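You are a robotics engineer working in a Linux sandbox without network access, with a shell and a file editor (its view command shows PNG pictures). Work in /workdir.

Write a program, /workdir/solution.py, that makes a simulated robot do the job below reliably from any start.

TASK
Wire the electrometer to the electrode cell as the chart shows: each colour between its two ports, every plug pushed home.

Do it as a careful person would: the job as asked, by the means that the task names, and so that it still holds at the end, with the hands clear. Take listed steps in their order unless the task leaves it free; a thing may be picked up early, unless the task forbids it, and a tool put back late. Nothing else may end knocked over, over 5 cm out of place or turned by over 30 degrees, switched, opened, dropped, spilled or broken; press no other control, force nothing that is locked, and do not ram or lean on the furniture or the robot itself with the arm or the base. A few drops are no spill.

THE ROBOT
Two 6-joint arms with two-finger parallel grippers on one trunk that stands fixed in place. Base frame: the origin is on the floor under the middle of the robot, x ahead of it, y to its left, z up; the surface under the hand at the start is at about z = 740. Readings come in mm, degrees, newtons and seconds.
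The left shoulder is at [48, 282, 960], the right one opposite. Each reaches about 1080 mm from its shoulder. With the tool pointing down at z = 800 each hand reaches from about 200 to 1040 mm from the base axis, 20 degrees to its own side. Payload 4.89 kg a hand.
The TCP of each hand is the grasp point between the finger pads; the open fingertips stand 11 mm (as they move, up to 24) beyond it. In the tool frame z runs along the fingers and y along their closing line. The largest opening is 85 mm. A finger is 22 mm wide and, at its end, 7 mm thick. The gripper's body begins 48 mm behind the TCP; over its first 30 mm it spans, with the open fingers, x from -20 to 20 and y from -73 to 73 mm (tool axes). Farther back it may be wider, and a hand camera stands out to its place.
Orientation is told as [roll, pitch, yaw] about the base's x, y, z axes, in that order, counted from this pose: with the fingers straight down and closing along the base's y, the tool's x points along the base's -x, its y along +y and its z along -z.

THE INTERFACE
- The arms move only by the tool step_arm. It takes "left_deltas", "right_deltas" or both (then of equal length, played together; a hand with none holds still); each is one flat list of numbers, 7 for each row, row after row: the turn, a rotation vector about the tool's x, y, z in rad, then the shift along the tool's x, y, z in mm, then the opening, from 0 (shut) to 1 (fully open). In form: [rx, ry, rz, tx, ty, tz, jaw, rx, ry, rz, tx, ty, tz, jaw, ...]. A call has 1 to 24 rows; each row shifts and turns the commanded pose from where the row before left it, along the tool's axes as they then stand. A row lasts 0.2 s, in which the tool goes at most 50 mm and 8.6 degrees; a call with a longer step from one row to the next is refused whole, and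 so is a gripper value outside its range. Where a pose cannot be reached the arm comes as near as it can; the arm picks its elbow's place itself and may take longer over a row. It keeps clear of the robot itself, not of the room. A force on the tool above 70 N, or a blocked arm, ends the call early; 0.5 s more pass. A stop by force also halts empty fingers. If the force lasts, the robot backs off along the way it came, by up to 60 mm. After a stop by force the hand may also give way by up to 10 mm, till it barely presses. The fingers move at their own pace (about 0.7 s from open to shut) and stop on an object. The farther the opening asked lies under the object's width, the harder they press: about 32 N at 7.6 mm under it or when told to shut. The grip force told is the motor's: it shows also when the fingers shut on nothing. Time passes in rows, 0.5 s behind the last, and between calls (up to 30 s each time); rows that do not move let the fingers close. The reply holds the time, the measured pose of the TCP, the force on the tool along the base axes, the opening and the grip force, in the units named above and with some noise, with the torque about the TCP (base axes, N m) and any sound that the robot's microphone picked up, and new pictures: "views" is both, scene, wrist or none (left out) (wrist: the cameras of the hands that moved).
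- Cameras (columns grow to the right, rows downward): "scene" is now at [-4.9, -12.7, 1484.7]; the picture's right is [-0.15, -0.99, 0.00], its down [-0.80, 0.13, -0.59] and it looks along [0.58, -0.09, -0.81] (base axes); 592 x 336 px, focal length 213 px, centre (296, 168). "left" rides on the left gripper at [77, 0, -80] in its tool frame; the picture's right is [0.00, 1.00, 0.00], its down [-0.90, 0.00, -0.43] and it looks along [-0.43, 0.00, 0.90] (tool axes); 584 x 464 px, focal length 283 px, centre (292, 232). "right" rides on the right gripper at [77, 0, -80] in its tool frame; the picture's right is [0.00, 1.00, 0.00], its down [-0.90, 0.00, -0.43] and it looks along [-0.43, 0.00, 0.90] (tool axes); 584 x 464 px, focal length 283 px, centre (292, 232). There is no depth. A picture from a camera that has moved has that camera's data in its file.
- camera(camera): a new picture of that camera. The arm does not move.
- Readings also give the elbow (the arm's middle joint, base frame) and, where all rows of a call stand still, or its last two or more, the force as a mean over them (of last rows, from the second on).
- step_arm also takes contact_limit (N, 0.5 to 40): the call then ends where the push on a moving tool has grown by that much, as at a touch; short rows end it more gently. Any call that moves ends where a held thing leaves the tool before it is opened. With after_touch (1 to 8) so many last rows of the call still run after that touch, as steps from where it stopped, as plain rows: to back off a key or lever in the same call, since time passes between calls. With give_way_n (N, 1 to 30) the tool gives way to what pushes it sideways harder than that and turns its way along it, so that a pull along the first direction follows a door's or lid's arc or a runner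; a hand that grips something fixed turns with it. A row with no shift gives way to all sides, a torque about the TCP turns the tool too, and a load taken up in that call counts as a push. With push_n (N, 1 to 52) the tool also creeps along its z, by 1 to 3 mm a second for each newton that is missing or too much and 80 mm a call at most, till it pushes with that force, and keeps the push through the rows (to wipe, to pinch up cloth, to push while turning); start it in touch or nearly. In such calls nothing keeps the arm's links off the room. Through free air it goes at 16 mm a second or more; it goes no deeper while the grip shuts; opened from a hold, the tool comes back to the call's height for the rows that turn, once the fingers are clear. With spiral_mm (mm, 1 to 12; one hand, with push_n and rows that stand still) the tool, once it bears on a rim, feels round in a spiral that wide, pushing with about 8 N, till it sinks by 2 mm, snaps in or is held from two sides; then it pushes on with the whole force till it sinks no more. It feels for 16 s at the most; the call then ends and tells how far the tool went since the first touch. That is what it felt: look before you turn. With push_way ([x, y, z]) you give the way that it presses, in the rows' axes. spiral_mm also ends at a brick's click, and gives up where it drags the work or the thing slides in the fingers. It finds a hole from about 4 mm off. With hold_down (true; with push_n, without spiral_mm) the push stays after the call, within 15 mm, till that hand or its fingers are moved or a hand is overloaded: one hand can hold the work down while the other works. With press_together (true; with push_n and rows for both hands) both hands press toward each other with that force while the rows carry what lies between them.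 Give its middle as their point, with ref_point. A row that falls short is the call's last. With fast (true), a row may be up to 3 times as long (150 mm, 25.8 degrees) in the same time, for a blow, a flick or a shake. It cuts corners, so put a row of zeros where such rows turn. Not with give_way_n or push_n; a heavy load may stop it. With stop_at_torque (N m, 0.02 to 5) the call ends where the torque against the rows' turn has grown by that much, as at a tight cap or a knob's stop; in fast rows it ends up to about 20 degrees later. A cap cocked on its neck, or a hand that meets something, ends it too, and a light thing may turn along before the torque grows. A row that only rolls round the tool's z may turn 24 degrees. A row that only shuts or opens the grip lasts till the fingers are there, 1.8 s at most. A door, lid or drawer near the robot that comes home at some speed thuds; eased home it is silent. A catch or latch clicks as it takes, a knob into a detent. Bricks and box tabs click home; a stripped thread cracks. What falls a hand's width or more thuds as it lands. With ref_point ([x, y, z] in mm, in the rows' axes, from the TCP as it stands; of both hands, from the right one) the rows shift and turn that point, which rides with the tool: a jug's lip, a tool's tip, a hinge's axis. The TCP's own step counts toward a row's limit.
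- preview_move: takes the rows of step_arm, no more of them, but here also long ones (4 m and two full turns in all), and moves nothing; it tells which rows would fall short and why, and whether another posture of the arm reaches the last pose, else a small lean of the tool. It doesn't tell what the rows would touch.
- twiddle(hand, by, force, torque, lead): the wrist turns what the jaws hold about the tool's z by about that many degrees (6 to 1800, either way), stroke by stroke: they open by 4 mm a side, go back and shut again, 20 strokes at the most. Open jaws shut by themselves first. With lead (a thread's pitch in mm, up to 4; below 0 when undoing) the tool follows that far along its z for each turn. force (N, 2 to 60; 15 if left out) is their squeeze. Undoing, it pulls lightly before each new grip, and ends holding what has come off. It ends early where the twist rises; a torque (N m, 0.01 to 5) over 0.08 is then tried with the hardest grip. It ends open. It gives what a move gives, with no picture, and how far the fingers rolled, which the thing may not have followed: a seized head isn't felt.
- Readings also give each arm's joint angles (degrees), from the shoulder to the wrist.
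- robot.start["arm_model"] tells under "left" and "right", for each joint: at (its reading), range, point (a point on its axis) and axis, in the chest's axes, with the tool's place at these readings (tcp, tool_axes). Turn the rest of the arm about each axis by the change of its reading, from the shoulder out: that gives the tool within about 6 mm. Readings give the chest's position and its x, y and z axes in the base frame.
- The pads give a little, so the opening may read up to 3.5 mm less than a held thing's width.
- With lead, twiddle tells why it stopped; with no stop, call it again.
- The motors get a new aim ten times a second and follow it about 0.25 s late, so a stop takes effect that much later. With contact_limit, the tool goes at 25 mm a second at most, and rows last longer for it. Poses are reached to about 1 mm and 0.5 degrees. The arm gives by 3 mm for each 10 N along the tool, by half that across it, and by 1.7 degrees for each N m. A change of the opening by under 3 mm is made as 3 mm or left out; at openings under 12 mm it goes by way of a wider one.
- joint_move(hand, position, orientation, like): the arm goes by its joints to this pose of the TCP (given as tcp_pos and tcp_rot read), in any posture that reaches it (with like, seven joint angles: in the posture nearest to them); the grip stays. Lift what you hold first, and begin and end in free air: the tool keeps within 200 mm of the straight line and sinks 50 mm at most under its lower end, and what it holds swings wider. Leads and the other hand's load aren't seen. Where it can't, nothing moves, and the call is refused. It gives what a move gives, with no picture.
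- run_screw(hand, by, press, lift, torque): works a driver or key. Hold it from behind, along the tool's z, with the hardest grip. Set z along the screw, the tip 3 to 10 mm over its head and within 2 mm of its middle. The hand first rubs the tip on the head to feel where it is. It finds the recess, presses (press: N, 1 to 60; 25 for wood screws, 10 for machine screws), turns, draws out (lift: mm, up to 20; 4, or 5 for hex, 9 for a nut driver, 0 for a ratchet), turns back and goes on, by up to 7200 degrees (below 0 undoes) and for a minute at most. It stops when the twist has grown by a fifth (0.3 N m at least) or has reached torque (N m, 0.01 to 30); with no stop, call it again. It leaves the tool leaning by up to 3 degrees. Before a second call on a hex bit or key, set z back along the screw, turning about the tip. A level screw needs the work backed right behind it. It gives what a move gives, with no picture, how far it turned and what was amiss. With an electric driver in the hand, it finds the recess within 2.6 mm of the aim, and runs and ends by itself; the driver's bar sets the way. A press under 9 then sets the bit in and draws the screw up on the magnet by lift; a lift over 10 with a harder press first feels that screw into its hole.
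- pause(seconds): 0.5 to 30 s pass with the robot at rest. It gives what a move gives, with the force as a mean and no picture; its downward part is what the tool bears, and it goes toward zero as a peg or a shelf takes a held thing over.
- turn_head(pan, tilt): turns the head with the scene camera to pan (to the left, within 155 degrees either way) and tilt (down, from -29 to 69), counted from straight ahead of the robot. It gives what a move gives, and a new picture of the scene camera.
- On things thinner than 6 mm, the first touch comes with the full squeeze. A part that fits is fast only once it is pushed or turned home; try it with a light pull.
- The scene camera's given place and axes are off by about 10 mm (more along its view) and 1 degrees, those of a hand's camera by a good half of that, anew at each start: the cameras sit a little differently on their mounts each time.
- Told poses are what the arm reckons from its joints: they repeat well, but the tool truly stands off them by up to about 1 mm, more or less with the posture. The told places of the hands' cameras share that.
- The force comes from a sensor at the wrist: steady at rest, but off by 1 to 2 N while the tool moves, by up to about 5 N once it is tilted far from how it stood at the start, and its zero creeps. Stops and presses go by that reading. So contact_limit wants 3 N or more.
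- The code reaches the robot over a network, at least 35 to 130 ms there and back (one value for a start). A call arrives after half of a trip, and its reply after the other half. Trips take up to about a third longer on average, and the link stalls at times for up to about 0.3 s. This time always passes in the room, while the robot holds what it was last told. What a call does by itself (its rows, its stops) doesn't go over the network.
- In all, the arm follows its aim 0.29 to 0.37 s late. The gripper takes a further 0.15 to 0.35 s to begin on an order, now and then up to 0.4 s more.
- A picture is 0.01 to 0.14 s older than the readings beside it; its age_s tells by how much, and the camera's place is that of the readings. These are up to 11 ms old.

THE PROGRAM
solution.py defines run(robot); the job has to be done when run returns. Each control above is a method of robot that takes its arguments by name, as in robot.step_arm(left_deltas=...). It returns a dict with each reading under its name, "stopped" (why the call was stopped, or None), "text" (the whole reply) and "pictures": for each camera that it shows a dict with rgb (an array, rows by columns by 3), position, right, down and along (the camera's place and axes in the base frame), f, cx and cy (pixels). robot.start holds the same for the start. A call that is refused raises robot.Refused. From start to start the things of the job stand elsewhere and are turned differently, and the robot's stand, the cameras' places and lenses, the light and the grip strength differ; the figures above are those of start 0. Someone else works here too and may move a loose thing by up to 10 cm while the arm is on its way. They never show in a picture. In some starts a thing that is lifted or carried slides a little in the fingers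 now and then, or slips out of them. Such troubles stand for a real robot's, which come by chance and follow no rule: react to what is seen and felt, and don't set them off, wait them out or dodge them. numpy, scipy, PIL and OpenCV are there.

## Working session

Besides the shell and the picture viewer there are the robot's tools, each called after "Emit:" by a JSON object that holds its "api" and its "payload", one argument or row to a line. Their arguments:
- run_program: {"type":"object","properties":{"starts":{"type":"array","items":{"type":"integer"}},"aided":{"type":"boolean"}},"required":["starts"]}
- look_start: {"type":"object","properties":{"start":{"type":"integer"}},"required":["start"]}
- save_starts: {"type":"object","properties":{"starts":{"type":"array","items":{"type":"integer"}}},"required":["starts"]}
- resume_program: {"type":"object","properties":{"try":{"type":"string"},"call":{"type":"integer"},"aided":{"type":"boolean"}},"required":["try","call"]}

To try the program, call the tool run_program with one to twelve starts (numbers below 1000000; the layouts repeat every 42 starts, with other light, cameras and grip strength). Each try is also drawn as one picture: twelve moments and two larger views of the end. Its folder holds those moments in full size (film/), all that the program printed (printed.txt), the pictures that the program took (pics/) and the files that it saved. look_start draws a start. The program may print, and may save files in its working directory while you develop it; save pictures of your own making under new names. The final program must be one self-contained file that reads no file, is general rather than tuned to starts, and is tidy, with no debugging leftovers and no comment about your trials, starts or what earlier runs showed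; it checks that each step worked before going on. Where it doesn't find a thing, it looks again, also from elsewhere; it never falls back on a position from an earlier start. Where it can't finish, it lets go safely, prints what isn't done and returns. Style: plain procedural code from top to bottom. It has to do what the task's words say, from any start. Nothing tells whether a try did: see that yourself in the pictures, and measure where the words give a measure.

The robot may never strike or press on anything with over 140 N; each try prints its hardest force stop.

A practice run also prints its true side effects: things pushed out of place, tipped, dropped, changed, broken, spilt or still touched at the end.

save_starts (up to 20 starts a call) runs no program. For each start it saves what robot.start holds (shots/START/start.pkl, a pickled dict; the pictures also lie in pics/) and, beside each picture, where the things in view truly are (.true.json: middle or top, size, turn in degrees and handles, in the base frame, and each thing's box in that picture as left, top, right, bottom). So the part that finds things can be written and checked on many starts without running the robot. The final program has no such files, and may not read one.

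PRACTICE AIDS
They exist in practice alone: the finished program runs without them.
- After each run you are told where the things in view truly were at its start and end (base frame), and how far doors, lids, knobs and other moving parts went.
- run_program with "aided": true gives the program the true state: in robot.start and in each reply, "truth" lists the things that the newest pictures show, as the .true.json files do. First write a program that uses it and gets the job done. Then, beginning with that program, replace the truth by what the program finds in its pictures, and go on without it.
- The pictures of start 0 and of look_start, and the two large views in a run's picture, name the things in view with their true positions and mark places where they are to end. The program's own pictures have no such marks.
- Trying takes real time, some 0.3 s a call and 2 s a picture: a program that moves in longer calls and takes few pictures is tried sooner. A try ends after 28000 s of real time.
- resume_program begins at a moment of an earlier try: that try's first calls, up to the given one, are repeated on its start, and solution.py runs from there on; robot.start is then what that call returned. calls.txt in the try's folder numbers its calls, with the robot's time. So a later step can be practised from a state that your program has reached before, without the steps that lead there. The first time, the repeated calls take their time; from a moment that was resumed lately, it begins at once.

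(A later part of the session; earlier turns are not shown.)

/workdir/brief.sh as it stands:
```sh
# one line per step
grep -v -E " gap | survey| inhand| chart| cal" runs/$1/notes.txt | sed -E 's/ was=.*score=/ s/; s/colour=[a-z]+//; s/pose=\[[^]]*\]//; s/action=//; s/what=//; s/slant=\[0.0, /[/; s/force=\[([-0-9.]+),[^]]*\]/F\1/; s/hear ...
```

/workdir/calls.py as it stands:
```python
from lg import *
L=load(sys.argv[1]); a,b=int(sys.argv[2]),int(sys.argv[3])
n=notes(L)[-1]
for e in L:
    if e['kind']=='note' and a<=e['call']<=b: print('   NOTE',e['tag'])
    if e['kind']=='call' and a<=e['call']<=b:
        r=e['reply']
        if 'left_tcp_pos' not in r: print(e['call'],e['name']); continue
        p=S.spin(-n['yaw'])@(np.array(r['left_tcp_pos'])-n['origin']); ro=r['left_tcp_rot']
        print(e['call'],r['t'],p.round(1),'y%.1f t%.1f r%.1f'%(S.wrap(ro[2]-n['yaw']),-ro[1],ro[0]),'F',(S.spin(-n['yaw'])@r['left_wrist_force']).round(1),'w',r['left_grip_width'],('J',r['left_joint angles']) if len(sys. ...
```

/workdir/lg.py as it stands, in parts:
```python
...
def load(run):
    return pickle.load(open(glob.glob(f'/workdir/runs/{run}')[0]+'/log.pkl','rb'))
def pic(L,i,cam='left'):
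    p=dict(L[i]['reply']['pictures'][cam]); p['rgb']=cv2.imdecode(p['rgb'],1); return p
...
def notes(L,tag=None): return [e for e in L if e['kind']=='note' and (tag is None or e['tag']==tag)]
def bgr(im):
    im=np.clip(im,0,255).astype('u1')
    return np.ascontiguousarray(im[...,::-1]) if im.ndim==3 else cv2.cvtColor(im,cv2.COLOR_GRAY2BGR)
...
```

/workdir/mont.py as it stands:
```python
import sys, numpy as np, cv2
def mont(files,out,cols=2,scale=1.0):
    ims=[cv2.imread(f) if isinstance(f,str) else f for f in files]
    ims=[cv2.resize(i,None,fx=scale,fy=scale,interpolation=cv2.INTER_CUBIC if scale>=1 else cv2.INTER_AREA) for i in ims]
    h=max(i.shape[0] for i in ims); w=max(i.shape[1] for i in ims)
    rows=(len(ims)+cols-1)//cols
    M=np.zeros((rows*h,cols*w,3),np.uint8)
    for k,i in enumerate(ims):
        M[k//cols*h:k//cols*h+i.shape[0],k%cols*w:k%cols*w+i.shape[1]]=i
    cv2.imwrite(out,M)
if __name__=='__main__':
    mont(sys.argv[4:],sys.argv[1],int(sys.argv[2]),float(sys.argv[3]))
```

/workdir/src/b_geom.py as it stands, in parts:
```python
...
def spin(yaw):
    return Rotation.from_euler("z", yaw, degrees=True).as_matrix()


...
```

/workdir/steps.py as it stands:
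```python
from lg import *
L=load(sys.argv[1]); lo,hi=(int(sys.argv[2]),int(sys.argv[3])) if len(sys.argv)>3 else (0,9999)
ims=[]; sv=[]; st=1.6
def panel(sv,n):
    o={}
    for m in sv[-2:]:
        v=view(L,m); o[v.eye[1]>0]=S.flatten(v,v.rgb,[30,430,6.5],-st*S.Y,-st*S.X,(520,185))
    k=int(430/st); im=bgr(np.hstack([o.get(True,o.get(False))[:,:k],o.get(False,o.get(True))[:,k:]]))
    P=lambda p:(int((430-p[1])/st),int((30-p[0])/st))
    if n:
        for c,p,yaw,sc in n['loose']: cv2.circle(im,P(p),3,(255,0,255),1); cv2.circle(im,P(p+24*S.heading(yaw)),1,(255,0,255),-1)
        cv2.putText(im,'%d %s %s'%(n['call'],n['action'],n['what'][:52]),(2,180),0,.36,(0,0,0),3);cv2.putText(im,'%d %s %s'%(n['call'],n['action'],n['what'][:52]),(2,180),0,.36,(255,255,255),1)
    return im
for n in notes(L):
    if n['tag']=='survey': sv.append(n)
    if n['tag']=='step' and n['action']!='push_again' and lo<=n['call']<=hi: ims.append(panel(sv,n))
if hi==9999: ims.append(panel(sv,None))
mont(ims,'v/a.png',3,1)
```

```bash
cd /workdir && cat runs/016_start23/printed.txt | tail; python3 steps.py 016_start23; python3 -c "
from PIL import Image
im=Image.open('v/a.png'); print(im.size)"; cat > fs.py <<'E'
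from lg import *
for run in sys.argv[1:]:
    L=load(run); n=notes(L)[-1]; last=None
    for e in L:
        if e['kind']=='note' and e['tag']=='step': last=e
        if e['kind']=='call':
            r=e['reply']; t=r.get('text','')
            ex=[l[:160] for l in t.split('\n') if not l.startswith(('left','right','chest','head ','t:','pictures')) and l.strip()]
            ex=[l for l in ex if 'snap' not in l and 'contact' not in l and 'camera' not in l]
            if ex and 'left_tcp_pos' in r:
                p=S.spin(-n['yaw'])@(np.array(r['left_tcp_pos'])-n['origin'])
                print(run,e['call'],last and (last['call'],last['action']),p.round(),(S.spin(-n['yaw'])@r['left_wrist_force']).round(),r['left_grip_width'],ex)
E
python3 fs.py 016_start{0,1,2,7,8,13,14,23,27,28} | cut -c1-330
```

```text
All ten plugs are home.
real 2596 cpu 109
(1560, 2405)
016_start0 176 (171, 'move_plug') [-55.  22.  72.] [  2. -29.  -4.] 3.1 ['stops so far: 1, the hardest at 80 N', 'stopped in row 22 (left hand): the force on the tool passed its limit at 80 N (the readings are from after the stop); the commanded pose is now the measured one']
016_start0 177 (171, 'move_plug') [-78.  24.  75.] [  7. -31.  -4.] 2.9 ['stops so far: 2, the hardest at 88 N', 'stopped in row 6 (left hand): the force on the tool passed its limit at 88 N (the readings are from after the stop); the commanded pose is now the measured one']
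016_start0 178 (171, 'move_plug') [-78.  14.  73.] [ 1. -2. -0.] 20.8 ['stops so far: 2, the hardest at 88 N']
016_start0 179 (171, 'move_plug') [-70.  30. 117.] [  5. -29. -11.] 24.4 ['stops so far: 3, the hardest at 93 N', 'stopped in row 5 (left hand): the force on the tool passed its limit at 93 N (the readings are from after the stop); the commanded pose is now the measured one']
016_start0 180 (171, 'move_plug') [-65.   2. 175.] [  6. -32. -25.] 24.7 ['stops so far: 4, the hardest at 95 N', 'stopped in row 8 (left hand): the force on the tool passed its limit at 95 N (the readings are from after the stop); the commanded pose is now the measured one']
016_start0 181 (171, 'move_plug') [ -60. -151.  234.] [  5.  37. -34.] 17.9 ['stops so far: 4, the hardest at 95 N']
016_start0 182 (171, 'move_plug') [ -67. -107.  215.] [ 0. -0. -2.] 20.8 ['stops so far: 4, the hardest at 95 N', 'stopped in row 4 (left hand): the held thing left the tool; the commanded pose is now the measured one']
016_start0 183 (171, 'move_plug') [   4. -168.  146.] [-4. 25. -1.] 22.9 ['stops so far: 4, the hardest at 95 N']
016_start0 184 (171, 'move_plug') [   5. -173.  148.] [-5. 38. -4.] 22.9 ['stops so far: 4, the hardest at 95 N']
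016_start0 185 (184, 'push_again') [ -32. -181.  102.] [-0. 35. -0.] 22.1 ['stops so far: 4, the hardest at 95 N']
016_start0 186 (184, 'push_again') [ -34. -182.   98.] [-0. 25. -0.] 23.7 ['stops so far: 4, the hardest at 95 N']
016_start0 187 (184, 'push_again') [ -29. -178.   65.] [-1. 13.  2.] 22.4 ['stops so far: 4, the hardest at 95 N', "stopped in row 8 (left hand): the force on the tool changed by as much as was asked; the commanded pose now lies on the row's line, as far along as the tool got"]
016_start0 188 (184, 'push_again') [ -29. -178.   65.] [-1. 14.  2.] 22.4 ['stops so far: 4, the hardest at 95 N']
016_start0 189 (184, 'push_again') [ -58. -159.  225.] [  4.  46. -30.] 20.3 ['stops so far: 4, the hardest at 95 N']
016_start0 190 (184, 'push_again') [ -59. -192.  255.] [-0. -1. -0.] 20.8 ['stops so far: 4, the hardest at 95 N']
016_start0 191 (184, 'push_again') [-57. 175. 238.] [ 0. -1. -1.] 20.8 ['stops so far: 4, the hardest at 95 N']
016_start0 192 (184, 'push_again') [  6. 178. 150.] [-0. -0. -0.] 20.8 ['stops so far: 4, the hardest at 95 N']
016_start0 193 (184, 'push_again') [   4. -178.  150.] [ 0. -0. -1.] 20.8 ['stops so far: 4, the hardest at 95 N']
016_start0 194 (193, 'push_again') [-32. 178.  97.] [-0. -0. -0.] 20.8 ['stops so far: 4, the hardest at 95 N']
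016_start0 195 (193, 'push_again') [-27. 178.  56.] [ 0. -0. -0.] 20.8 ['stops so far: 4, the hardest at 95 N']
016_start0 196 (193, 'push_again') [-27. 178.  56.] [-0. -0.  0.] 12.7 ['stops so far: 4, the hardest at 95 N']
016_start0 197 (193, 'push_again') [-24. 178.  56.] [-13.  -2.   1.] 12.7 ['stops so far: 4, the hardest at 95 N']
016_start0 198 (193, 'push_again') [-24. 178.  56.] [-21.  -2.   3.] 12.7 ['stops so far: 4, the hardest at 95 N']
016_start0 199 (193, 'push_again') [-24. 179.  56.] [ 0. -1. -1.] 21.6 ['stops so far: 4, the hardest at 95 N']
016_start0 200 (193, 'push_again') [-58. 175. 240.] [ 0. -0. -0.] 21.6 ['stops so far: 4, the hardest at 95 N']
016_start0 201 (193, 'push_again') [ -59. -175.  240.] [-0. -0. -1.] 21.6 ['stops so far: 4, the hardest at 95 N']
016_start0 202 (193, 'push_again') [   4. -179.  149.] [ 0. -0. -0.] 21.6 ['stops so far: 4, the hardest at 95 N']
016_start0 203 (202, 'push_again') [ -34. -178.   98.] [ 1. -0. -0.] 21.6 ['stops so far: 4, the hardest at 95 N']
016_start0 204 (202, 'push_again') [ -28. -178.   57.] [ 1. -0.  0.] 21.6 ['stops so far: 4, the hardest at 95 N']
016_start0 205 (202, 'push_again') [ -28. -178.   57.] [ 1. -0. -0.] 12.7 ['stops so far: 4, the hardest at 95 N']
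016_start0 206 (202, 'push_again') [ -25. -178.   57.] [-15.   0.   2.] 12.7 ['stops so far: 4, the hardest at 95 N']
016_start0 207 (202, 'push_again') [ -24. -178.   57.] [-24.   2.   4.] 12.7 ['stops so far: 4, the hardest at 95 N']
016_start0 208 (202, 'push_again') [ -25. -178.   57.] [ 0. -0. -1.] 21.3 ['stops so far: 4, the hardest at 95 N']
016_start0 209 (202, 'push_again') [ -57. -174.  240.] [-0. -1. -0.] 21.6 ['stops so far: 4, the hardest at 95 N']
016_start0 210 (202, 'push_again') [-58. 175. 240.] [ 0. -0. -1.] 21.6 ['stops so far: 4, the hardest at 95 N']
016_start0 211 (210, 'move_plug') [-54.  17.  70.] [-0. -0.  0.] 21.6 ['stops so far: 4, the hardest at 95 N']
016_start0 212 (210, 'move_plug') [-59. 175. 240.] [-0. -1. -1.] 21.6 ['stops so far: 4, the hardest at 95 N']
016_start0 213 (210, 'move_plug') [ -57. -176.  240.] [-0. -0. -0.] 21.6 ['stops so far: 4, the hardest at 95 N']
016_start0 214 (213, 'move_plug') [-60.  20.  67.] [ 0. -1. -0.] 21.6 ['stops so far: 4, the hardest at 95 N']
016_start0 215 (213, 'move_plug') [-59. 175. 240.] [-0. -1. -0.] 21.6 ['stops so far: 4, the hardest at 95 N']
016_start0 216 (213, 'move_plug') [ -58. -176.  240.] [-0. -0. -1.] 21.6 ['stops so far: 4, the hardest at 95 N']
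016_start0 217 (216, 'move_plug') [-62.  17.  67.] [ 0. -1. -1.] 21.6 ['stops so far: 4, the hardest at 95 N']
016_start0 218 (216, 'move_plug') [-58. 175. 240.] [-0. -0. -1.] 21.6 ['stops so far: 4, the hardest at 95 N']
016_start0 219 (216, 'move_plug') [ -57. -175.  240.] [-0. -0. -1.] 21.6 ['stops so far: 4, the hardest at 95 N']
016_start0 220 (219, 'move_plug') [-61.  20.  70.] [-0. -1.  0.] 21.6 ['stops so far: 4, the hardest at 95 N']
016_start0 221 (219, 'move_plug') [-58. 175. 240.] [-0. -1. -0.] 21.6 ['stops so far: 4, the hardest at 95 N']
016_start0 222 (219, 'move_plug') [ -58. -176.  240.] [0. 0. 0.] 21.6 ['stops so far: 4, the hardest at 95 N']
016_start0 223 (222, 'pull_cord') [-68.  -6.  64.] [-0. -1.  0.] 12.5 ['stops so far: 4, the hardest at 95 N']
016_start0 224 (222, 'pull_cord') [-66.  -7.  31.] [-1. -0.  4.] 12.7 ['stops so far: 4, the hardest at 95 N', "stopped in row 8 (left hand): the force on the tool changed by as much as was asked; the commanded pose now lies on the row's line, as far along as the tool got"]
016_start0 225 (222, 'pull_cord') [-66.  -7.  31.] [-1. -0.  4.] 12.7 ['stops so far: 4, the hardest at 95 N']
016_start0 226 (222, 'pull_cord') [ -58. -176.  238.] [-0. -0. -0.] 20.8 ['stops so far: 4, the hardest at 95 N']
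016_start0 227 (222, 'pull_cord') [-60. 175. 240.] [-0. -1. -0.] 20.8 ['stops so far: 4, the hardest at 95 N']
016_start0 228 (222, 'pull_cord') [  5.  49. 150.] [ 0. -0. -0.] 20.8 ['stops so far: 4, the hardest at 95 N']
016_start0 229 (228, 'move_plug') [-102.   31.   70.] [ 0. -0. -0.] 20.8 ['stops so far: 4, the hardest at 95 N']
016_start0 230 (228, 'move_plug') [-58. 175. 240.] [-0. -1. -0.] 20.8 ['stops so far: 4, the hardest at 95 N']
016_start0 231 (228, 'move_plug') [ -58. -176.  240.] [-0. -0. -1.] 20.8 ['stops so far: 4, the hardest at 95 N']
016_start0 232 (231, 'move_plug') [-100.   35.   71.] [ 0. -1. -0.] 20.8 ['stops so far: 4, the hardest at 95 N']
016_start0 233 (231, 'move_plug') [-59. 175. 240.] [-0. -1. -0.] 20.8 ['stops so far: 4, the hardest at 95 N']
016_start0 234 (231, 'move_plug') [ -58. -176.  240.] [-0. -0. -0.] 20.8 ['stops so far: 4, the hardest at 95 N']
016_start0 235 (231, 'move_plug') [  5.  49. 150.] [-0. -1. -0.] 20.8 ['stops so far: 4, the hardest at 95 N']
016_start0 236 (235, 'move_plug') [-103.   25.   70.] [ 0. -0. -0.] 20.8 ['stops so far: 4, the hardest at 95 N']
016_start0 237 (235, 'move_plug') [-58. 175. 240.] [-0. -1. -0.] 20.8 ['stops so far: 4, the hardest at 95 N']
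016_start0 238 (235, 'move_plug') [ -58. -176.  240.] [-0. -0. -1.] 20.8 ['stops so far: 4, the hardest at 95 N']
016_start0 239 (235, 'move_plug') [  5.  49. 150.] [-0. -1. -0.] 20.8 ['stops so far: 4, the hardest at 95 N']
016_start0 240 (239, 'move_plug') [-104.   20.   70.] [ 0. -1. -0.] 20.8 ['stops so far: 4, the hardest at 95 N']
016_start0 241 (239, 'move_plug') [-100.   70.   30.] [-0. -0.  3.] 20.8 ['stops so far: 4, the hardest at 95 N', "stopped in row 16 (left hand): the force on the tool changed by as much as was asked; the commanded pose now lies on the row's line, as far along as the tool go"]
016_start0 242 (239, 'move_plug') [-59. 175. 240.] [-0. -0. -1.] 20.8 ['stops so far: 4, the hardest at 95 N']
016_start0 243 (239, 'move_plug') [ -59. -176.  240.] [-0. -0. -0.] 20.8 ['stops so far: 4, the hardest at 95 N']
016_start0 244 (239, 'move_plug') [  4.  49. 150.] [-0. -0. -0.] 20.8 ['stops so far: 4, the hardest at 95 N']
016_start0 245 (244, 'pull_cord') [-110.  -31.   65.] [ 0. -1.  0.] 11.7 ['stops so far: 4, the hardest at 95 N']
016_start0 246 (244, 'pull_cord') [-110.  -30.   24.] [-1. -0.  4.] 11.7 ['stops so far: 4, the hardest at 95 N']
016_start0 247 (244, 'pull_cord') [-110.  -30.   24.] [-2. -1.  5.] 2.9 ['stops so far: 4, the hardest at 95 N']
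016_start0 248 (244, 'pull_cord') [ -96. -124.   64.] [-0.  1. -0.] 2.9 ['stops so far: 4, the hardest at 95 N']
016_start0 249 (244, 'pull_cord') [-103. -207.   29.] [-0.  1.  1.] 2.9 ['stops so far: 4, the hardest at 95 N']
016_start0 250 (244, 'pull_cord') [-104. -207.   28.] [0. 2. 1.] 11.2 ['stops so far: 4, the hardest at 95 N']
016_start0 251 (244, 'pull_cord') [ -58. -175.  240.] [-0. -1. -0.] 21.3 ['stops so far: 4, the hardest at 95 N']
016_start0 252 (244, 'pull_cord') [-59. 176. 239.] [-0. -0. -0.] 21.3 ['stops so far: 4, the hardest at 95 N']
016_start0 253 (252, 'move_plug') [-177. -222.   66.] [-0. -0. -0.] 21.3 ['stops so far: 4, the hardest at 95 N']
016_start0 254 (252, 'move_plug') [-183. -219.   26.] [-2. -0.  3.] 21.3 ['stops so far: 4, the hardest at 95 N']
016_start0 255 (252, 'move_plug') [-183. -219.   26.] [-1. -1.  4.] 12.7 ['stops so far: 4, the hardest at 95 N']
016_start0 256 (252, 'move_plug') [-62.  65.  81.] [-0. -1. -0.] 12.7 ['stops so far: 4, the hardest at 95 N']
016_start0 257 (252, 'move_plug') [-51.  92.  57.] [-0. -0.  0.] 12.7 ['stops so far: 4, the hardest at 95 N']
016_start0 259 (252, 'move_plug') [-37.  92.  57.] [-0.  1.  0.] 12.7 ['stops so far: 4, the hardest at 95 N']
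016_start0 260 (252, 'move_plug') [-34.  92.  57.] [-3.  1.  1.] 12.7 ['stops so far: 4, the hardest at 95 N']
016_start0 261 (252, 'move_plug') [-25.  92.  57.] [-15.   1.   5.] 12.7 ['stops so far: 4, the hardest at 95 N']
016_start0 262 (252, 'move_plug') [-21.  92.  57.] [-14.   1.   4.] 12.7 ['stops so far: 4, the hardest at 95 N']
016_start0 263 (252, 'move_plug') [-21.  92.  57.] [ 0. -0. -0.] 21.6 ['stops so far: 4, the hardest at 95 N']
016_start0 264 (252, 'move_plug') [-58. 174. 240.] [-0. -1. -0.] 21.6 ['stops so far: 4, the hardest at 95 N']
016_start0 265 (252, 'move_plug') [ -58. -176.  239.] [-0. -0. -0.] 21.6 ['stops so far: 4, the hardest at 95 N']
016_start0 266 (252, 'move_plug') [  5. -92. 150.] [-0. -0. -0.] 21.6 ['stops so far: 4, the hardest at 95 N']
016_start2 173 (171, 'pull_cord') [-186.   79.   24.] [-1.  1.  1.] 12.4 ["stopped in row 8 (left hand): the force on the tool changed by as much as was asked; the commanded pose now lies on the row's line, as far along as the tool got"]
016_start7 68 (66, 'move_plug') [-47. -67.  27.] [0. 0. 1.] 21.2 ["stopped in row 8 (left hand): the force on the tool changed by as much as was asked; the commanded pose now lies on the row's line, as far along as the tool got"]
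016_start7 131 (126, 'pull_cord') [-168. -113.   64.] [1. 0. 0.] 3.2 ["stopped in row 19 (left hand): the force on the tool changed by as much as was asked; the commanded pose now lies on the row's line, as far along as the tool go"]
016_start7 148 (146, 'pull_cord') [-103. -118.   33.] [2. 0. 4.] 12.4 ["stopped in row 8 (left hand): the force on the tool changed by as much as was asked; the commanded pose now lies on the row's line, as far along as the tool got"]
016_start7 153 (151, 'pull_cord') [-138.  -94.   28.] [ 0. -0.  3.] 12.4 ["stopped in row 8 (left hand): the force on the tool changed by as much as was asked; the commanded pose now lies on the row's line, as far along as the tool got"]
016_start7 160 (156, 'pull_cord') [ -93. -120.   30.] [ 2. -1.  1.] 2.8 ["stopped in row 4 (left hand): the force on the tool changed by as much as was asked; the commanded pose now lies on the row's line, as far along as the tool got"]
016_start7 166 (164, 'pull_cord') [-108. -112.   32.] [ 1. -1.  4.] 12.0 ["stopped in row 8 (left hand): the force on the tool changed by as much as was asked; the commanded pose now lies on the row's line, as far along as the tool got"]
016_start7 171 (169, 'pull_cord') [ -81. -122.   30.] [ 2. -1.  5.] 12.0 ["stopped in row 8 (left hand): the force on the tool changed by as much as was asked; the commanded pose now lies on the row's line, as far along as the tool got"]
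016_start7 176 (174, 'pull_cord') [-138.  -89.   29.] [-0. -0.  3.] 12.0 ["stopped in row 8 (left hand): the force on the tool changed by as much as was asked; the commanded pose now lies on the row's line, as far along as the tool got"]
016_start7 181 (179, 'pull_cord') [-215.  -20.   28.] [0. 1. 2.] 12.0 ["stopped in row 8 (left hand): the force on the tool changed by as much as was asked; the commanded pose now lies on the row's line, as far along as the tool got"]
016_start7 186 (184, 'pull_cord') [-227.   -4.   28.] [-0. -1.  2.] 12.0 ["stopped in row 8 (left hand): the force on the tool changed by as much as was asked; the commanded pose now lies on the row's line, as far along as the tool got"]
016_start7 191 (189, 'pull_cord') [-132.  -92.   29.] [-1. -1.  4.] 12.0 ["stopped in row 8 (left hand): the force on the tool changed by as much as was asked; the commanded pose now lies on the row's line, as far along as the tool got"]
016_start7 197 (195, 'pull_cord') [-114. -108.   33.] [1. 1. 4.] 12.0 ["stopped in row 8 (left hand): the force on the tool changed by as much as was asked; the commanded pose now lies on the row's line, as far along as the tool got"]
016_start7 202 (200, 'pull_cord') [ -84. -125.   25.] [-1. -1.  1.] 12.0 ["stopped in row 9 (left hand): the force on the tool changed by as much as was asked; the commanded pose now lies on the row's line, as far along as the tool got"]
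016_start7 204 (200, 'pull_cord') [ -90. -126.   33.] [ 1. -0.  0.] 2.8 ["stopped in row 5 (left hand): the force on the tool changed by as much as was asked; the commanded pose now lies on the row's line, as far along as the tool got"]
< truncated lines 109-267 >
...40.] [ 2. -0.  1.] 20.9 ['stops so far: 2, the hardest at 89 N']
016_start23 274 (266, 'pull_cord') [-98. 215. 240.] [ 2. -1.  1.] 20.9 ['stops so far: 2, the hardest at 89 N']
016_start23 275 (266, 'pull_cord') [   5. -179.  150.] [ 0.  0. -0.] 20.9 ['stops so far: 2, the hardest at 89 N']
016_start23 276 (266, 'pull_cord') [ -5. 189. 150.] [ 1. -1.  1.] 20.9 ['stops so far: 2, the hardest at 89 N']
016_start23 277 (266, 'pull_cord') [  6. 178. 150.] [ 0. -0.  0.] 20.9 ['stops so far: 2, the hardest at 89 N']
016_start23 278 (277, 'move_plug') [-244.   66.   66.] [ 1. -0.  1.] 20.9 ['stops so far: 2, the hardest at 89 N']
016_start23 279 (277, 'move_plug') [-244.   66.   66.] [ 1. -0.  1.] 20.9 ['stops so far: 2, the hardest at 89 N']
016_start23 280 (277, 'move_plug') [-65. 172. 234.] [ 1. -1.  1.] 20.9 ['stops so far: 2, the hardest at 89 N']
016_start23 281 (277, 'move_plug') [-58. 176. 240.] [ 1. -0.  1.] 20.9 ['stops so far: 2, the hardest at 89 N']
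016_start23 282 (277, 'move_plug') [ -59. -174.  241.] [ 1. -0.  1.] 20.9 ['stops so far: 2, the hardest at 89 N']
016_start23 283 (277, 'move_plug') [ -98. -135.  241.] [ 1. -1.  1.] 20.9 ['stops so far: 2, the hardest at 89 N']
016_start23 284 (277, 'move_plug') [-98. 215. 239.] [-0.  0.  1.] 20.9 ['stops so far: 2, the hardest at 89 N']
016_start23 285 (277, 'move_plug') [   5. -178.  150.] [ 1. -0.  0.] 20.9 ['stops so far: 2, the hardest at 89 N']
016_start23 286 (277, 'move_plug') [ -6. 188. 150.] [ 1. -2.  1.] 20.9 ['stops so far: 2, the hardest at 89 N']
016_start23 287 (277, 'move_plug') [  5. 178. 150.] [0. 0. 0.] 20.9 ['stops so far: 2, the hardest at 89 N']
016_start23 288 (287, 'move_plug') [-252.   66.   65.] [ 2. -1.  1.] 20.9 ['stops so far: 2, the hardest at 89 N']
016_start23 289 (287, 'move_plug') [-252.   66.   65.] [ 1. -1.  1.] 20.9 ['stops so far: 2, the hardest at 89 N']
016_start23 290 (287, 'move_plug') [-67. 170. 234.] [-0. -1.  0.] 20.9 ['stops so far: 2, the hardest at 89 N']
016_start23 291 (287, 'move_plug') [-58. 175. 240.] [ 1. -0.  0.] 20.9 ['stops so far: 2, the hardest at 89 N']
016_start23 292 (287, 'move_plug') [ -58. -174.  240.] [1. 0. 1.] 20.9 ['stops so far: 2, the hardest at 89 N']
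016_start23 293 (287, 'move_plug') [ -98. -135.  240.] [ 1. -1.  0.] 20.9 ['stops so far: 2, the hardest at 89 N']
016_start23 294 (287, 'move_plug') [-98. 215. 240.] [ 0. -1.  1.] 20.9 ['stops so far: 2, the hardest at 89 N']
016_start23 295 (287, 'move_plug') [   5. -178.  150.] [ 1. -1.  0.] 20.9 ['stops so far: 2, the hardest at 89 N']
016_start23 296 (287, 'move_plug') [ -5. 188. 149.] [ 1. -0.  1.] 20.9 ['stops so far: 2, the hardest at 89 N']
016_start23 297 (287, 'move_plug') [  6. 177. 150.] [ 1. -0.  1.] 20.9 ['stops so far: 2, the hardest at 89 N']
016_start23 298 (297, 'move_plug') [-251.   77.   67.] [ 0. -1.  2.] 20.9 ['stops so far: 2, the hardest at 89 N']
016_start23 299 (297, 'move_plug') [-251.   77.   67.] [ 0. -1.  1.] 20.9 ['stops so far: 2, the hardest at 89 N']
016_start23 300 (297, 'move_plug') [-66. 171. 233.] [1. 0. 1.] 20.9 ['stops so far: 2, the hardest at 89 N']
016_start23 301 (297, 'move_plug') [-58. 175. 239.] [ 1. -0.  1.] 20.9 ['stops so far: 2, the hardest at 89 N']
016_start23 302 (297, 'move_plug') [ -59. -175.  240.] [ 1. -0.  1.] 20.9 ['stops so far: 2, the hardest at 89 N']
016_start23 303 (297, 'move_plug') [ -99. -134.  240.] [ 1. -1.  1.] 20.9 ['stops so far: 2, the hardest at 89 N']
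016_start23 304 (297, 'move_plug') [-99. 215. 239.] [ 1. -1.  1.] 20.9 ['stops so far: 2, the hardest at 89 N']
016_start23 305 (297, 'move_plug') [   5. -178.  150.] [ 0. -0.  1.] 20.9 ['stops so far: 2, the hardest at 89 N']
016_start23 306 (297, 'move_plug') [ -5. 188. 150.] [ 1. -0.  1.] 20.9 ['stops so far: 2, the hardest at 89 N']
016_start23 307 (297, 'move_plug') [  5. 178. 150.] [ 1. -1.  0.] 20.9 ['stops so far: 2, the hardest at 89 N']
016_start23 308 (307, 'move_plug') [-253.   55.   65.] [ 2. -0.  0.] 20.9 ['stops so far: 2, the hardest at 89 N']
016_start23 309 (307, 'move_plug') [-252.   56.   65.] [ 2. -1.  0.] 20.9 ['stops so far: 2, the hardest at 89 N']
016_start23 310 (307, 'move_plug') [-67. 169. 234.] [ 0. -1.  1.] 20.9 ['stops so far: 2, the hardest at 89 N']
016_start23 311 (307, 'move_plug') [-58. 175. 240.] [ 1. -1.  0.] 20.9 ['stops so far: 2, the hardest at 89 N']
016_start23 312 (307, 'move_plug') [ -58. -175.  240.] [ 1. -1.  1.] 20.9 ['stops so far: 2, the hardest at 89 N']
016_start23 313 (307, 'move_plug') [ -98. -135.  240.] [ 1. -2.  1.] 20.9 ['stops so far: 2, the hardest at 89 N']
016_start23 314 (307, 'move_plug') [-97. 215. 239.] [ 2. -2.  0.] 20.9 ['stops so far: 2, the hardest at 89 N']
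016_start23 315 (307, 'move_plug') [   4. -178.  150.] [1. 0. 1.] 20.9 ['stops so far: 2, the hardest at 89 N']
016_start23 316 (307, 'move_plug') [ -5. 187. 149.] [ 0. -0.  0.] 20.9 ['stops so far: 2, the hardest at 89 N']
016_start23 317 (307, 'move_plug') [  5. 177. 150.] [ 0. -1.  1.] 20.9 ['stops so far: 2, the hardest at 89 N']
016_start23 318 (317, 'move_plug') [-239.   66.   67.] [ 2. -1.  1.] 20.9 ['stops so far: 2, the hardest at 89 N']
016_start23 319 (317, 'move_plug') [-239.   66.   67.] [ 2. -1.  2.] 20.9 ['stops so far: 2, the hardest at 89 N']
016_start23 320 (317, 'move_plug') [-65. 171. 234.] [ 1. -1.  1.] 20.9 ['stops so far: 2, the hardest at 89 N']
016_start23 321 (317, 'move_plug') [-58. 175. 240.] [ 1. -1.  1.] 20.9 ['stops so far: 2, the hardest at 89 N']
016_start23 322 (317, 'move_plug') [ -58. -174.  240.] [ 1. -0.  1.] 20.9 ['stops so far: 2, the hardest at 89 N']
016_start23 323 (317, 'move_plug') [ -99. -134.  240.] [ 1. -0.  1.] 20.9 ['stops so far: 2, the hardest at 89 N']
016_start23 324 (317, 'move_plug') [-99. 215. 240.] [ 1. -0.  1.] 20.9 ['stops so far: 2, the hardest at 89 N']
016_start23 325 (317, 'move_plug') [   6. -177.  150.] [0. 0. 1.] 20.9 ['stops so far: 2, the hardest at 89 N']
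016_start23 326 (317, 'move_plug') [ -5. 188. 149.] [ 1. -1.  1.] 20.9 ['stops so far: 2, the hardest at 89 N']
016_start23 327 (317, 'move_plug') [  5. 178. 150.] [1. 0. 1.] 20.9 ['stops so far: 2, the hardest at 89 N']
016_start23 328 (327, 'move_plug') [-247.   77.   66.] [ 0. -1.  1.] 20.9 ['stops so far: 2, the hardest at 89 N']
016_start23 329 (327, 'move_plug') [-247.   77.   66.] [ 0. -1.  1.] 20.9 ['stops so far: 2, the hardest at 89 N']
016_start23 330 (327, 'move_plug') [-66. 172. 234.] [ 1. -1.  1.] 20.9 ['stops so far: 2, the hardest at 89 N']
016_start23 331 (327, 'move_plug') [-58. 176. 240.] [ 1. -0.  1.] 20.9 ['stops so far: 2, the hardest at 89 N']
016_start23 332 (327, 'move_plug') [ -58. -174.  239.] [1. 0. 1.] 20.9 ['stops so far: 2, the hardest at 89 N']
016_start23 333 (327, 'move_plug') [ -97. -135.  240.] [ 1. -1.  0.] 20.9 ['stops so far: 2, the hardest at 89 N']
016_start23 334 (327, 'move_plug') [-99. 215. 239.] [ 1. -0.  1.] 20.9 ['stops so far: 2, the hardest at 89 N']
016_start23 335 (327, 'move_plug') [   5. -178.  150.] [ 1. -0.  0.] 20.9 ['stops so far: 2, the hardest at 89 N']
016_start23 336 (327, 'move_plug') [ -6. 188. 149.] [ 1. -1.  1.] 20.9 ['stops so far: 2, the hardest at 89 N']
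016_start23 337 (327, 'move_plug') [  5. 178. 150.] [1. 0. 0.] 20.9 ['stops so far: 2, the hardest at 89 N']
016_start23 338 (337, 'pull_cord') [-207.   72.   68.] [ 1. -0.  1.] 11.9 ['stops so far: 2, the hardest at 89 N']
016_start23 339 (337, 'pull_cord') [-215.   68.   65.] [ 2. -0.  1.] 11.9 ['stops so far: 2, the hardest at 89 N']
016_start23 340 (337, 'pull_cord') [-215.   68.   24.] [ 0. -0.  2.] 11.9 ['stops so far: 2, the hardest at 89 N']
016_start23 341 (337, 'pull_cord') [-215.   68.   23.] [ 1. -1.  4.] 3.2 ['stops so far: 2, the hardest at 89 N']
016_start23 342 (337, 'pull_cord') [-148.   33.   63.] [ 1. -1.  0.] 3.2 ['stops so far: 2, the hardest at 89 N']
016_start23 343 (337, 'pull_cord') [-147.   33.   28.] [ 1. -1.  1.] 3.2 ['stops so far: 2, the hardest at 89 N']
016_start23 344 (337, 'pull_cord') [-147.   33.   28.] [ 1. -0.  1.] 11.9 ['stops so far: 2, the hardest at 89 N']
016_start23 345 (337, 'pull_cord') [-69. 159. 222.] [ 1. -0.  1.] 21.2 ['stops so far: 2, the hardest at 89 N']
016_start23 346 (337, 'pull_cord') [-58. 175. 239.] [ 1. -1.  1.] 21.2 ['stops so far: 2, the hardest at 89 N']
016_start23 347 (337, 'pull_cord') [ -58. -174.  240.] [2. 0. 0.] 21.2 ['stops so far: 2, the hardest at 89 N']
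016_start23 348 (347, 'move_plug') [-171.   19.   74.] [ 1. -1.  1.] 21.2 ['stops so far: 2, the hardest at 89 N']
016_start23 349 (347, 'move_plug') [-177.   27.   67.] [ 2. -0.  1.] 21.2 ['stops so far: 2, the hardest at 89 N']
016_start23 350 (347, 'move_plug') [-183.   27.   26.] [ 1. -0.  1.] 21.2 ['stops so far: 2, the hardest at 89 N']
016_start23 351 (347, 'move_plug') [-184.   27.   25.] [ 1. -0.  1.] 12.8 ['stops so far: 2, the hardest at 89 N']
016_start23 352 (347, 'move_plug') [-71. -72.  81.] [1. 0. 1.] 12.8 ['stops so far: 2, the hardest at 89 N']
016_start23 353 (347, 'move_plug') [-51. -91.  58.] [0. 0. 1.] 12.8 ['stops so far: 2, the hardest at 89 N']
016_start23 355 (347, 'move_plug') [-38. -92.  57.] [-4.  3.  1.] 12.8 ['stops so far: 2, the hardest at 89 N']
016_start23 356 (347, 'move_plug') [-35. -91.  57.] [-4.  3.  2.] 12.8 ['stops so far: 2, the hardest at 89 N']
016_start23 357 (347, 'move_plug') [-24. -91.  57.] [-14.   4.   4.] 12.8 ['stops so far: 2, the hardest at 89 N']
016_start23 358 (347, 'move_plug') [-25. -91.  57.] [1. 0. 0.] 21.5 ['stops so far: 2, the hardest at 89 N']
016_start23 359 (347, 'move_plug') [ -58. -176.  239.] [ 2. -0.  0.] 21.5 ['stops so far: 2, the hardest at 89 N']
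016_start23 360 (347, 'move_plug') [-57. 175. 240.] [ 1. -0.  1.] 21.5 ['stops so far: 2, the hardest at 89 N']
016_start23 361 (347, 'move_plug') [  6. -50. 150.] [1. 0. 1.] 21.5 ['stops so far: 2, the hardest at 89 N']
016_start23 362 (361, 'push_again') [-34. -49.  98.] [ 1. -1.  1.] 21.5 ['stops so far: 2, the hardest at 89 N']
016_start23 363 (361, 'push_again') [-29. -49.  57.] [-1. -0.  3.] 21.5 ['stops so far: 2, the hardest at 89 N']
016_start23 364 (361, 'push_again') [-29. -48.  57.] [-0.  1.  2.] 12.8 ['stops so far: 2, the hardest at 89 N']
016_start23 365 (361, 'push_again') [-28. -48.  57.] [-26.   1.   6.] 12.8 ['stops so far: 2, the hardest at 89 N']
016_start23 366 (361, 'push_again') [-29. -48.  56.] [ 1. -0.  1.] 20.9 ['stops so far: 2, the hardest at 89 N']
016_start23 367 (361, 'push_again') [ -57. -175.  240.] [ 1. -1.  0.] 20.9 ['stops so far: 2, the hardest at 89 N']
016_start23 368 (361, 'push_again') [-58. 175. 240.] [ 1. -1.  0.] 20.9 ['stops so far: 2, the hardest at 89 N']
016_start27 37 (35, 'move_plug') [-205.  136.   28.] [ 0.  0. -1.] 21.3 ["stopped in row 9 (left hand): the force on the tool changed by as much as was asked; the commanded pose now lies on the row's line, as far along as the tool got"]
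016_start27 47 (45, 'move_plug') [-172.   10.   27.] [ 0.  0. -0.] 21.7 ["stopped in row 9 (left hand): the force on the tool changed by as much as was asked; the commanded pose now lies on the row's line, as far along as the tool got"]
016_start27 58 (56, 'move_plug') [-42. -70.  28.] [-0. -1.  1.] 21.7 ["stopped in row 8 (left hand): the force on the tool changed by as much as was asked; the commanded pose now lies on the row's line, as far along as the tool got"]
016_start27 77 (75, 'move_plug') [-44.  62.  28.] [ 0. -1.  2.] 21.3 ["stopped in row 8 (left hand): the force on the tool changed by as much as was asked; the commanded pose now lies on the row's line, as far along as the tool got"]
016_start27 113 (109, 'pull_cord') [-103.  -32.   30.] [ 3. -4.  2.] 2.5 ["stopped in row 7 (left hand): the force on the tool changed by as much as was asked; the commanded pose now lies on the row's line, as far along as the tool got"]
016_start27 138 (136, 'pull_cord') [ -95. -117.   25.] [ 0. -1.  0.] 11.6 ["stopped in row 8 (left hand): the force on the tool changed by as much as was asked; the commanded pose now lies on the row's line, as far along as the tool got"]
016_start27 146 (144, 'move_plug') [-107. -236.   26.] [-0. -1.  1.] 20.3 ["stopped in row 8 (left hand): the force on the tool changed by as much as was asked; the commanded pose now lies on the row's line, as far along as the tool got"]
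016_start28 16 (14, 'move_plug') [-201.   70.   25.] [ 0. -0.  1.] 21.6 ["stopped in row 8 (left hand): the force on the tool changed by as much as was asked; the commanded pose now lies on the row's line, as far along as the tool got"]
016_start28 46 (44, 'move_plug') [-46. 173.  27.] [-0.  0.  1.] 21.6 ["stopped in row 8 (left hand): the force on the tool changed by as much as was asked; the commanded pose now lies on the row's line, as far along as the tool got"]
016_start28 97 (95, 'move_plug') [-75. 149.  29.] [1. 0. 0.] 21.2 ["stopped in row 8 (left hand): the force on the tool changed by as much as was asked; the commanded pose now lies on the row's line, as far along as the tool got"]
016_start28 166 (164, 'pull_cord') [-231.  108.   24.] [ 0. -0.  0.] 11.5 ["stopped in row 8 (left hand): the force on the tool changed by as much as was asked; the commanded pose now lies on the row's line, as far along as the tool got"]
016_start28 175 (173, 'move_plug') [-184.   47.   32.] [-0. -1.  3.] 20.8 ["stopped in row 9 (left hand): the force on the tool changed by as much as was asked; the commanded pose now lies on the row's line, as far along as the tool got"]
016_start28 198 (196, 'move_plug') [-145.  -76.   35.] [ 2. -1.  3.] 21.6 ["stopped in row 9 (left hand): the force on the tool changed by as much as was asked; the commanded pose now lies on the row's line, as far along as the tool got"]
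016_start28 202 (200, 'move_plug') [-147.  -82.   35.] [ 2. -1.  4.] 21.6 ["stopped in row 11 (left hand): the force on the tool changed by as much as was asked; the commanded pose now lies on the row's line, as far along as the tool go"]
016_start28 206 (204, 'move_plug') [-141.  -81.   33.] [ 4. -1.  3.] 22.1 ["stopped in row 9 (left hand): the force on the tool changed by as much as was asked; the commanded pose now lies on the row's line, as far along as the tool got"]
016_start28 210 (208, 'pull_cord') [-142.  -47.   28.] [ 0. -0.  2.] 12.4 ["stopped in row 8 (left hand): the force on the tool changed by as much as was asked; the commanded pose now lies on the row's line, as far along as the tool got"]
016_start28 215 (213, 'pull_cord') [-139.  -25.   30.] [ 1. -1.  4.] 12.4 ["stopped in row 8 (left hand): the force on the tool changed by as much as was asked; the commanded pose now lies on the row's line, as far along as the tool got"]
016_start28 220 (218, 'pull_cord') [-134.    4.   28.] [ 0. -0.  2.] 11.5 ["stopped in row 8 (left hand): the force on the tool changed by as much as was asked; the commanded pose now lies on the row's line, as far along as the tool got"]
```

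```bash
cd /workdir && sed -i "s/ex=\[l for l in ex if 'snap' not in l and 'contact' not in l and 'camera' not in l\]/ex=[l[:75] for l in ex if not any(k in l for k in ('snap','stops so far','changed by as much','camera'))]/" fs.py && python3 fs.py 016_start{1,2,7,8,13,14,23,27,28} | cut -c1-200 | head -30; sed -i 's/l\[:200\] for l in r\[.text.\].split(.\\n.) if not l.startswith((/l[:60] for l in r["text"].split("\\n") if not l.startswith(("stops so",/' calls.py; python3 calls.py 016_start0 171 184; sh brief.sh 016_start0 200 | tail -24 | head -12
```

```text
016_start8 101 (96, 'move_plug') [-106. -148.   84.] [16. 23. -6.] 2.9 ['stopped in row 9 (left hand): the force on the tool passed its limit at 89 ']
016_start23 29 (25, 'move_plug') [-49. 221.  56.] [-0. -1.  0.] 12.8 ['heard: thud']
016_start23 260 (253, 'pull_cord') [-85. 201.  99.] [ 11.  -1. -20.] 22.0 ['stopped in row 9 (left hand): the force on the tool passed its limit at 82 ']
016_start23 261 (253, 'pull_cord') [-77. 116. 121.] [1. 0. 1.] 20.3 ['heard: pop, rip', 'stopped in row 5 (left hand): the force on the tool passed its limit at 89 ']
171 429.0 [ -56.7 -175.5  239.3] y0.1 t-8.9 r0.0 F [-0.2 -0.4 -0.6] w 21.6  
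   NOTE survey
   NOTE gap
   NOTE gap
   NOTE gap
   NOTE gap
   NOTE gap
   NOTE gap
   NOTE gap
   NOTE gap
   NOTE gap
   NOTE step
172 435.4 [-127.8 -107.9   66.7] y135.5 t8.3 r0.0 F [ 0.1 -0.9 -0.5] w 21.6  
   NOTE hover
   NOTE grip
173 438.3 [-134.4  -99.2   25.9] y136.0 t8.3 r0.0 F [-0.6 -0.6  0.9] w 21.6  
174 440.4 [-134.2  -99.1   26.1] y135.9 t7.7 r0.0 F [-0.7 -0.7  2.3] w 12.7  
175 442.2 [-104.5 -128.6   29.1] y135.9 t7.8 r0.0 F [-0.7  0.  -0.8] w 12.7  
176 448.0 [-54.8  22.2  72. ] y16.3 t6.8 r-3.6 F [  2.4 -29.5  -4.1] w 3.1  ['stopped in row 22 (left hand): the force on the tool passed ']
   NOTE lay
177 450.6 [-77.7  23.6  75.1] y12.3 t7.7 r-2.8 F [  6.7 -31.3  -4.1] w 2.9  ['stopped in row 6 (left hand): the force on the tool passed i']
178 453.8 [-77.6  14.3  72.9] y11.8 t7.6 r-3.8 F [ 0.6 -1.7 -0.5] w 20.8  
179 456.1 [-70.4  30.4 116.7] y8.8 t2.5 r-3.9 F [  5.  -29.3 -10.8] w 24.4  ['stopped in row 5 (left hand): the force on the tool passed i']
180 459.1 [-64.8   1.6 175.1] y1.1 t-3.6 r-0.5 F [  6.2 -32.3 -25.4] w 24.7  ['stopped in row 8 (left hand): the force on the tool passed i']
   NOTE survey
181 461.8 [ -59.7 -150.9  234.2] y-0.7 t-8.9 r2.6 F [  4.7  37.2 -34.3] w 17.9  
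182 463.4 [ -67.2 -106.8  215.2] y0.4 t-2.7 r-2.0 F [ 0.5 -0.2 -2.3] w 20.8  ['stopped in row 4 (left hand): the held thing left the tool; ']
   NOTE survey
   NOTE gap
   NOTE gap
   NOTE gap
183 465.3 [   3.9 -168.3  146.5] y0.0 t-0.2 r1.4 F [-3.9 24.9 -0.6] w 22.9  
184 467.9 [   5.  -173.1  147.6] y-0.4 t-0.2 r0.9 F [-5.1 37.7 -3.5] w 22.9  
   NOTE gap
   NOTE gap
   NOTE gap
   NOTE gap
   NOTE gap
   NOTE gap
   NOTE gap
   NOTE step
94 t236 move_plug c35 (yellow@[-31, 103]/-97 grip(c15 t0 r20 l0) None) | hover s0.98 | grip c15 cv2.00 | lay spot=[-100.0, 15.0, 6.5] turn=-90.00 |
102 t258 move_plug c28 (blue@[-97, 340]/84 grip(c1 t8 r0 l0) 2) | hover s0.93 | grip c0 cv4.71 | press F-2.8 | press F-3.2 | push gap=-0.68 F-9.8 (snap) |
113 t283 move_plug c37 (yellow@[-103, 14]/-92 grip(c15 t8 r0 l0) 7) | hover s0.97 | grip c16 cv4.71 | press F-10.6 | press F-6.2 | press F-8.3 | push gap=6.06 F-31.8 () |
126 t314 push_again cost=-50 (7) | push gap=-0.59 F-15.2 (snap) |
133 t328 pull_cord c36 (yellow [-87.0, -50.6, 6.5] grip(c2 t0 r0 l-0) 35) | cord length=15.00 | lay spot=[-110.0, 45.0, 6.5] turn=-97.20 |
141 t356 move_plug c25 (blue@[-151, 294]/82 grip(c1 t8 r0 l0) 5) | hover s0.93 | grip c0 cv4.71 | press F-2.8 | press F-3.2 | push gap=-0.88 F-11.6 (snap) |
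152 t382 move_plug c57 (yellow@[-168, 24]/-94 grip(c26 t0 r0 l4) None) | hover s0.91 | grip c53 cv2.20 | lay spot=[-100.0, 45.0, 6.5] turn=-90.00 |
160 t404 move_plug c17 (yellow@[-111, 42]/-70 grip(c1 t8 r0 l0) 4) | hover s0.97 | grip c0 cv4.71 | press F-1.9 | press F-5.9 | push gap=-1.39 F-9.8 (snap) |
171 t429 move_plug c91 (white@[-138, -98]/135 grip(c71 t8 r0 l0) 3) | hover s0.88 | grip c70 cv4.71 | lay spot=[-140.0, 165.0, 6.5] turn=0.00 |
184 t468 push_again cost=-50 (8) |
193 t490 push_again cost=-50 (1) | push gap=-0.70 F-12.5 () | push gap=-0.77 F-20.9 () |
202 t509 push_again cost=-20 (8) | push gap=0.16 F-16.1 () | push gap=-0.26 F-24.8 () |
```

```bash
cd /workdir && cat > pv.py <<'E'
from lg import *
# pv.py RUN call,call,... : the pictures of these calls
L=load(sys.argv[1]); want=[int(x) for x in sys.argv[2].split(',')]; sc=float(sys.argv[3]) if len(sys.argv)>3 else 1
ims=[]
for i,e in enumerate(L):
    if e['kind']=='call' and e['call'] in want and e['reply'].get('pictures'):
        for k in e['reply']['pictures']:
            im=bgr(pic(L,i,k)['rgb']); im=cv2.resize(im,None,fx=sc,fy=sc,interpolation=cv2.INTER_AREA); cv2.putText(im,str(e['call']),(4,14),0,.5,(0,255,255),1); ims.append(im)
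mont(ims,'v/a.png',3,1)
E
python3 pv.py 016_start0 170,171,172,179,180,182,183,184,185 0.85
```

```text
(no output)
```

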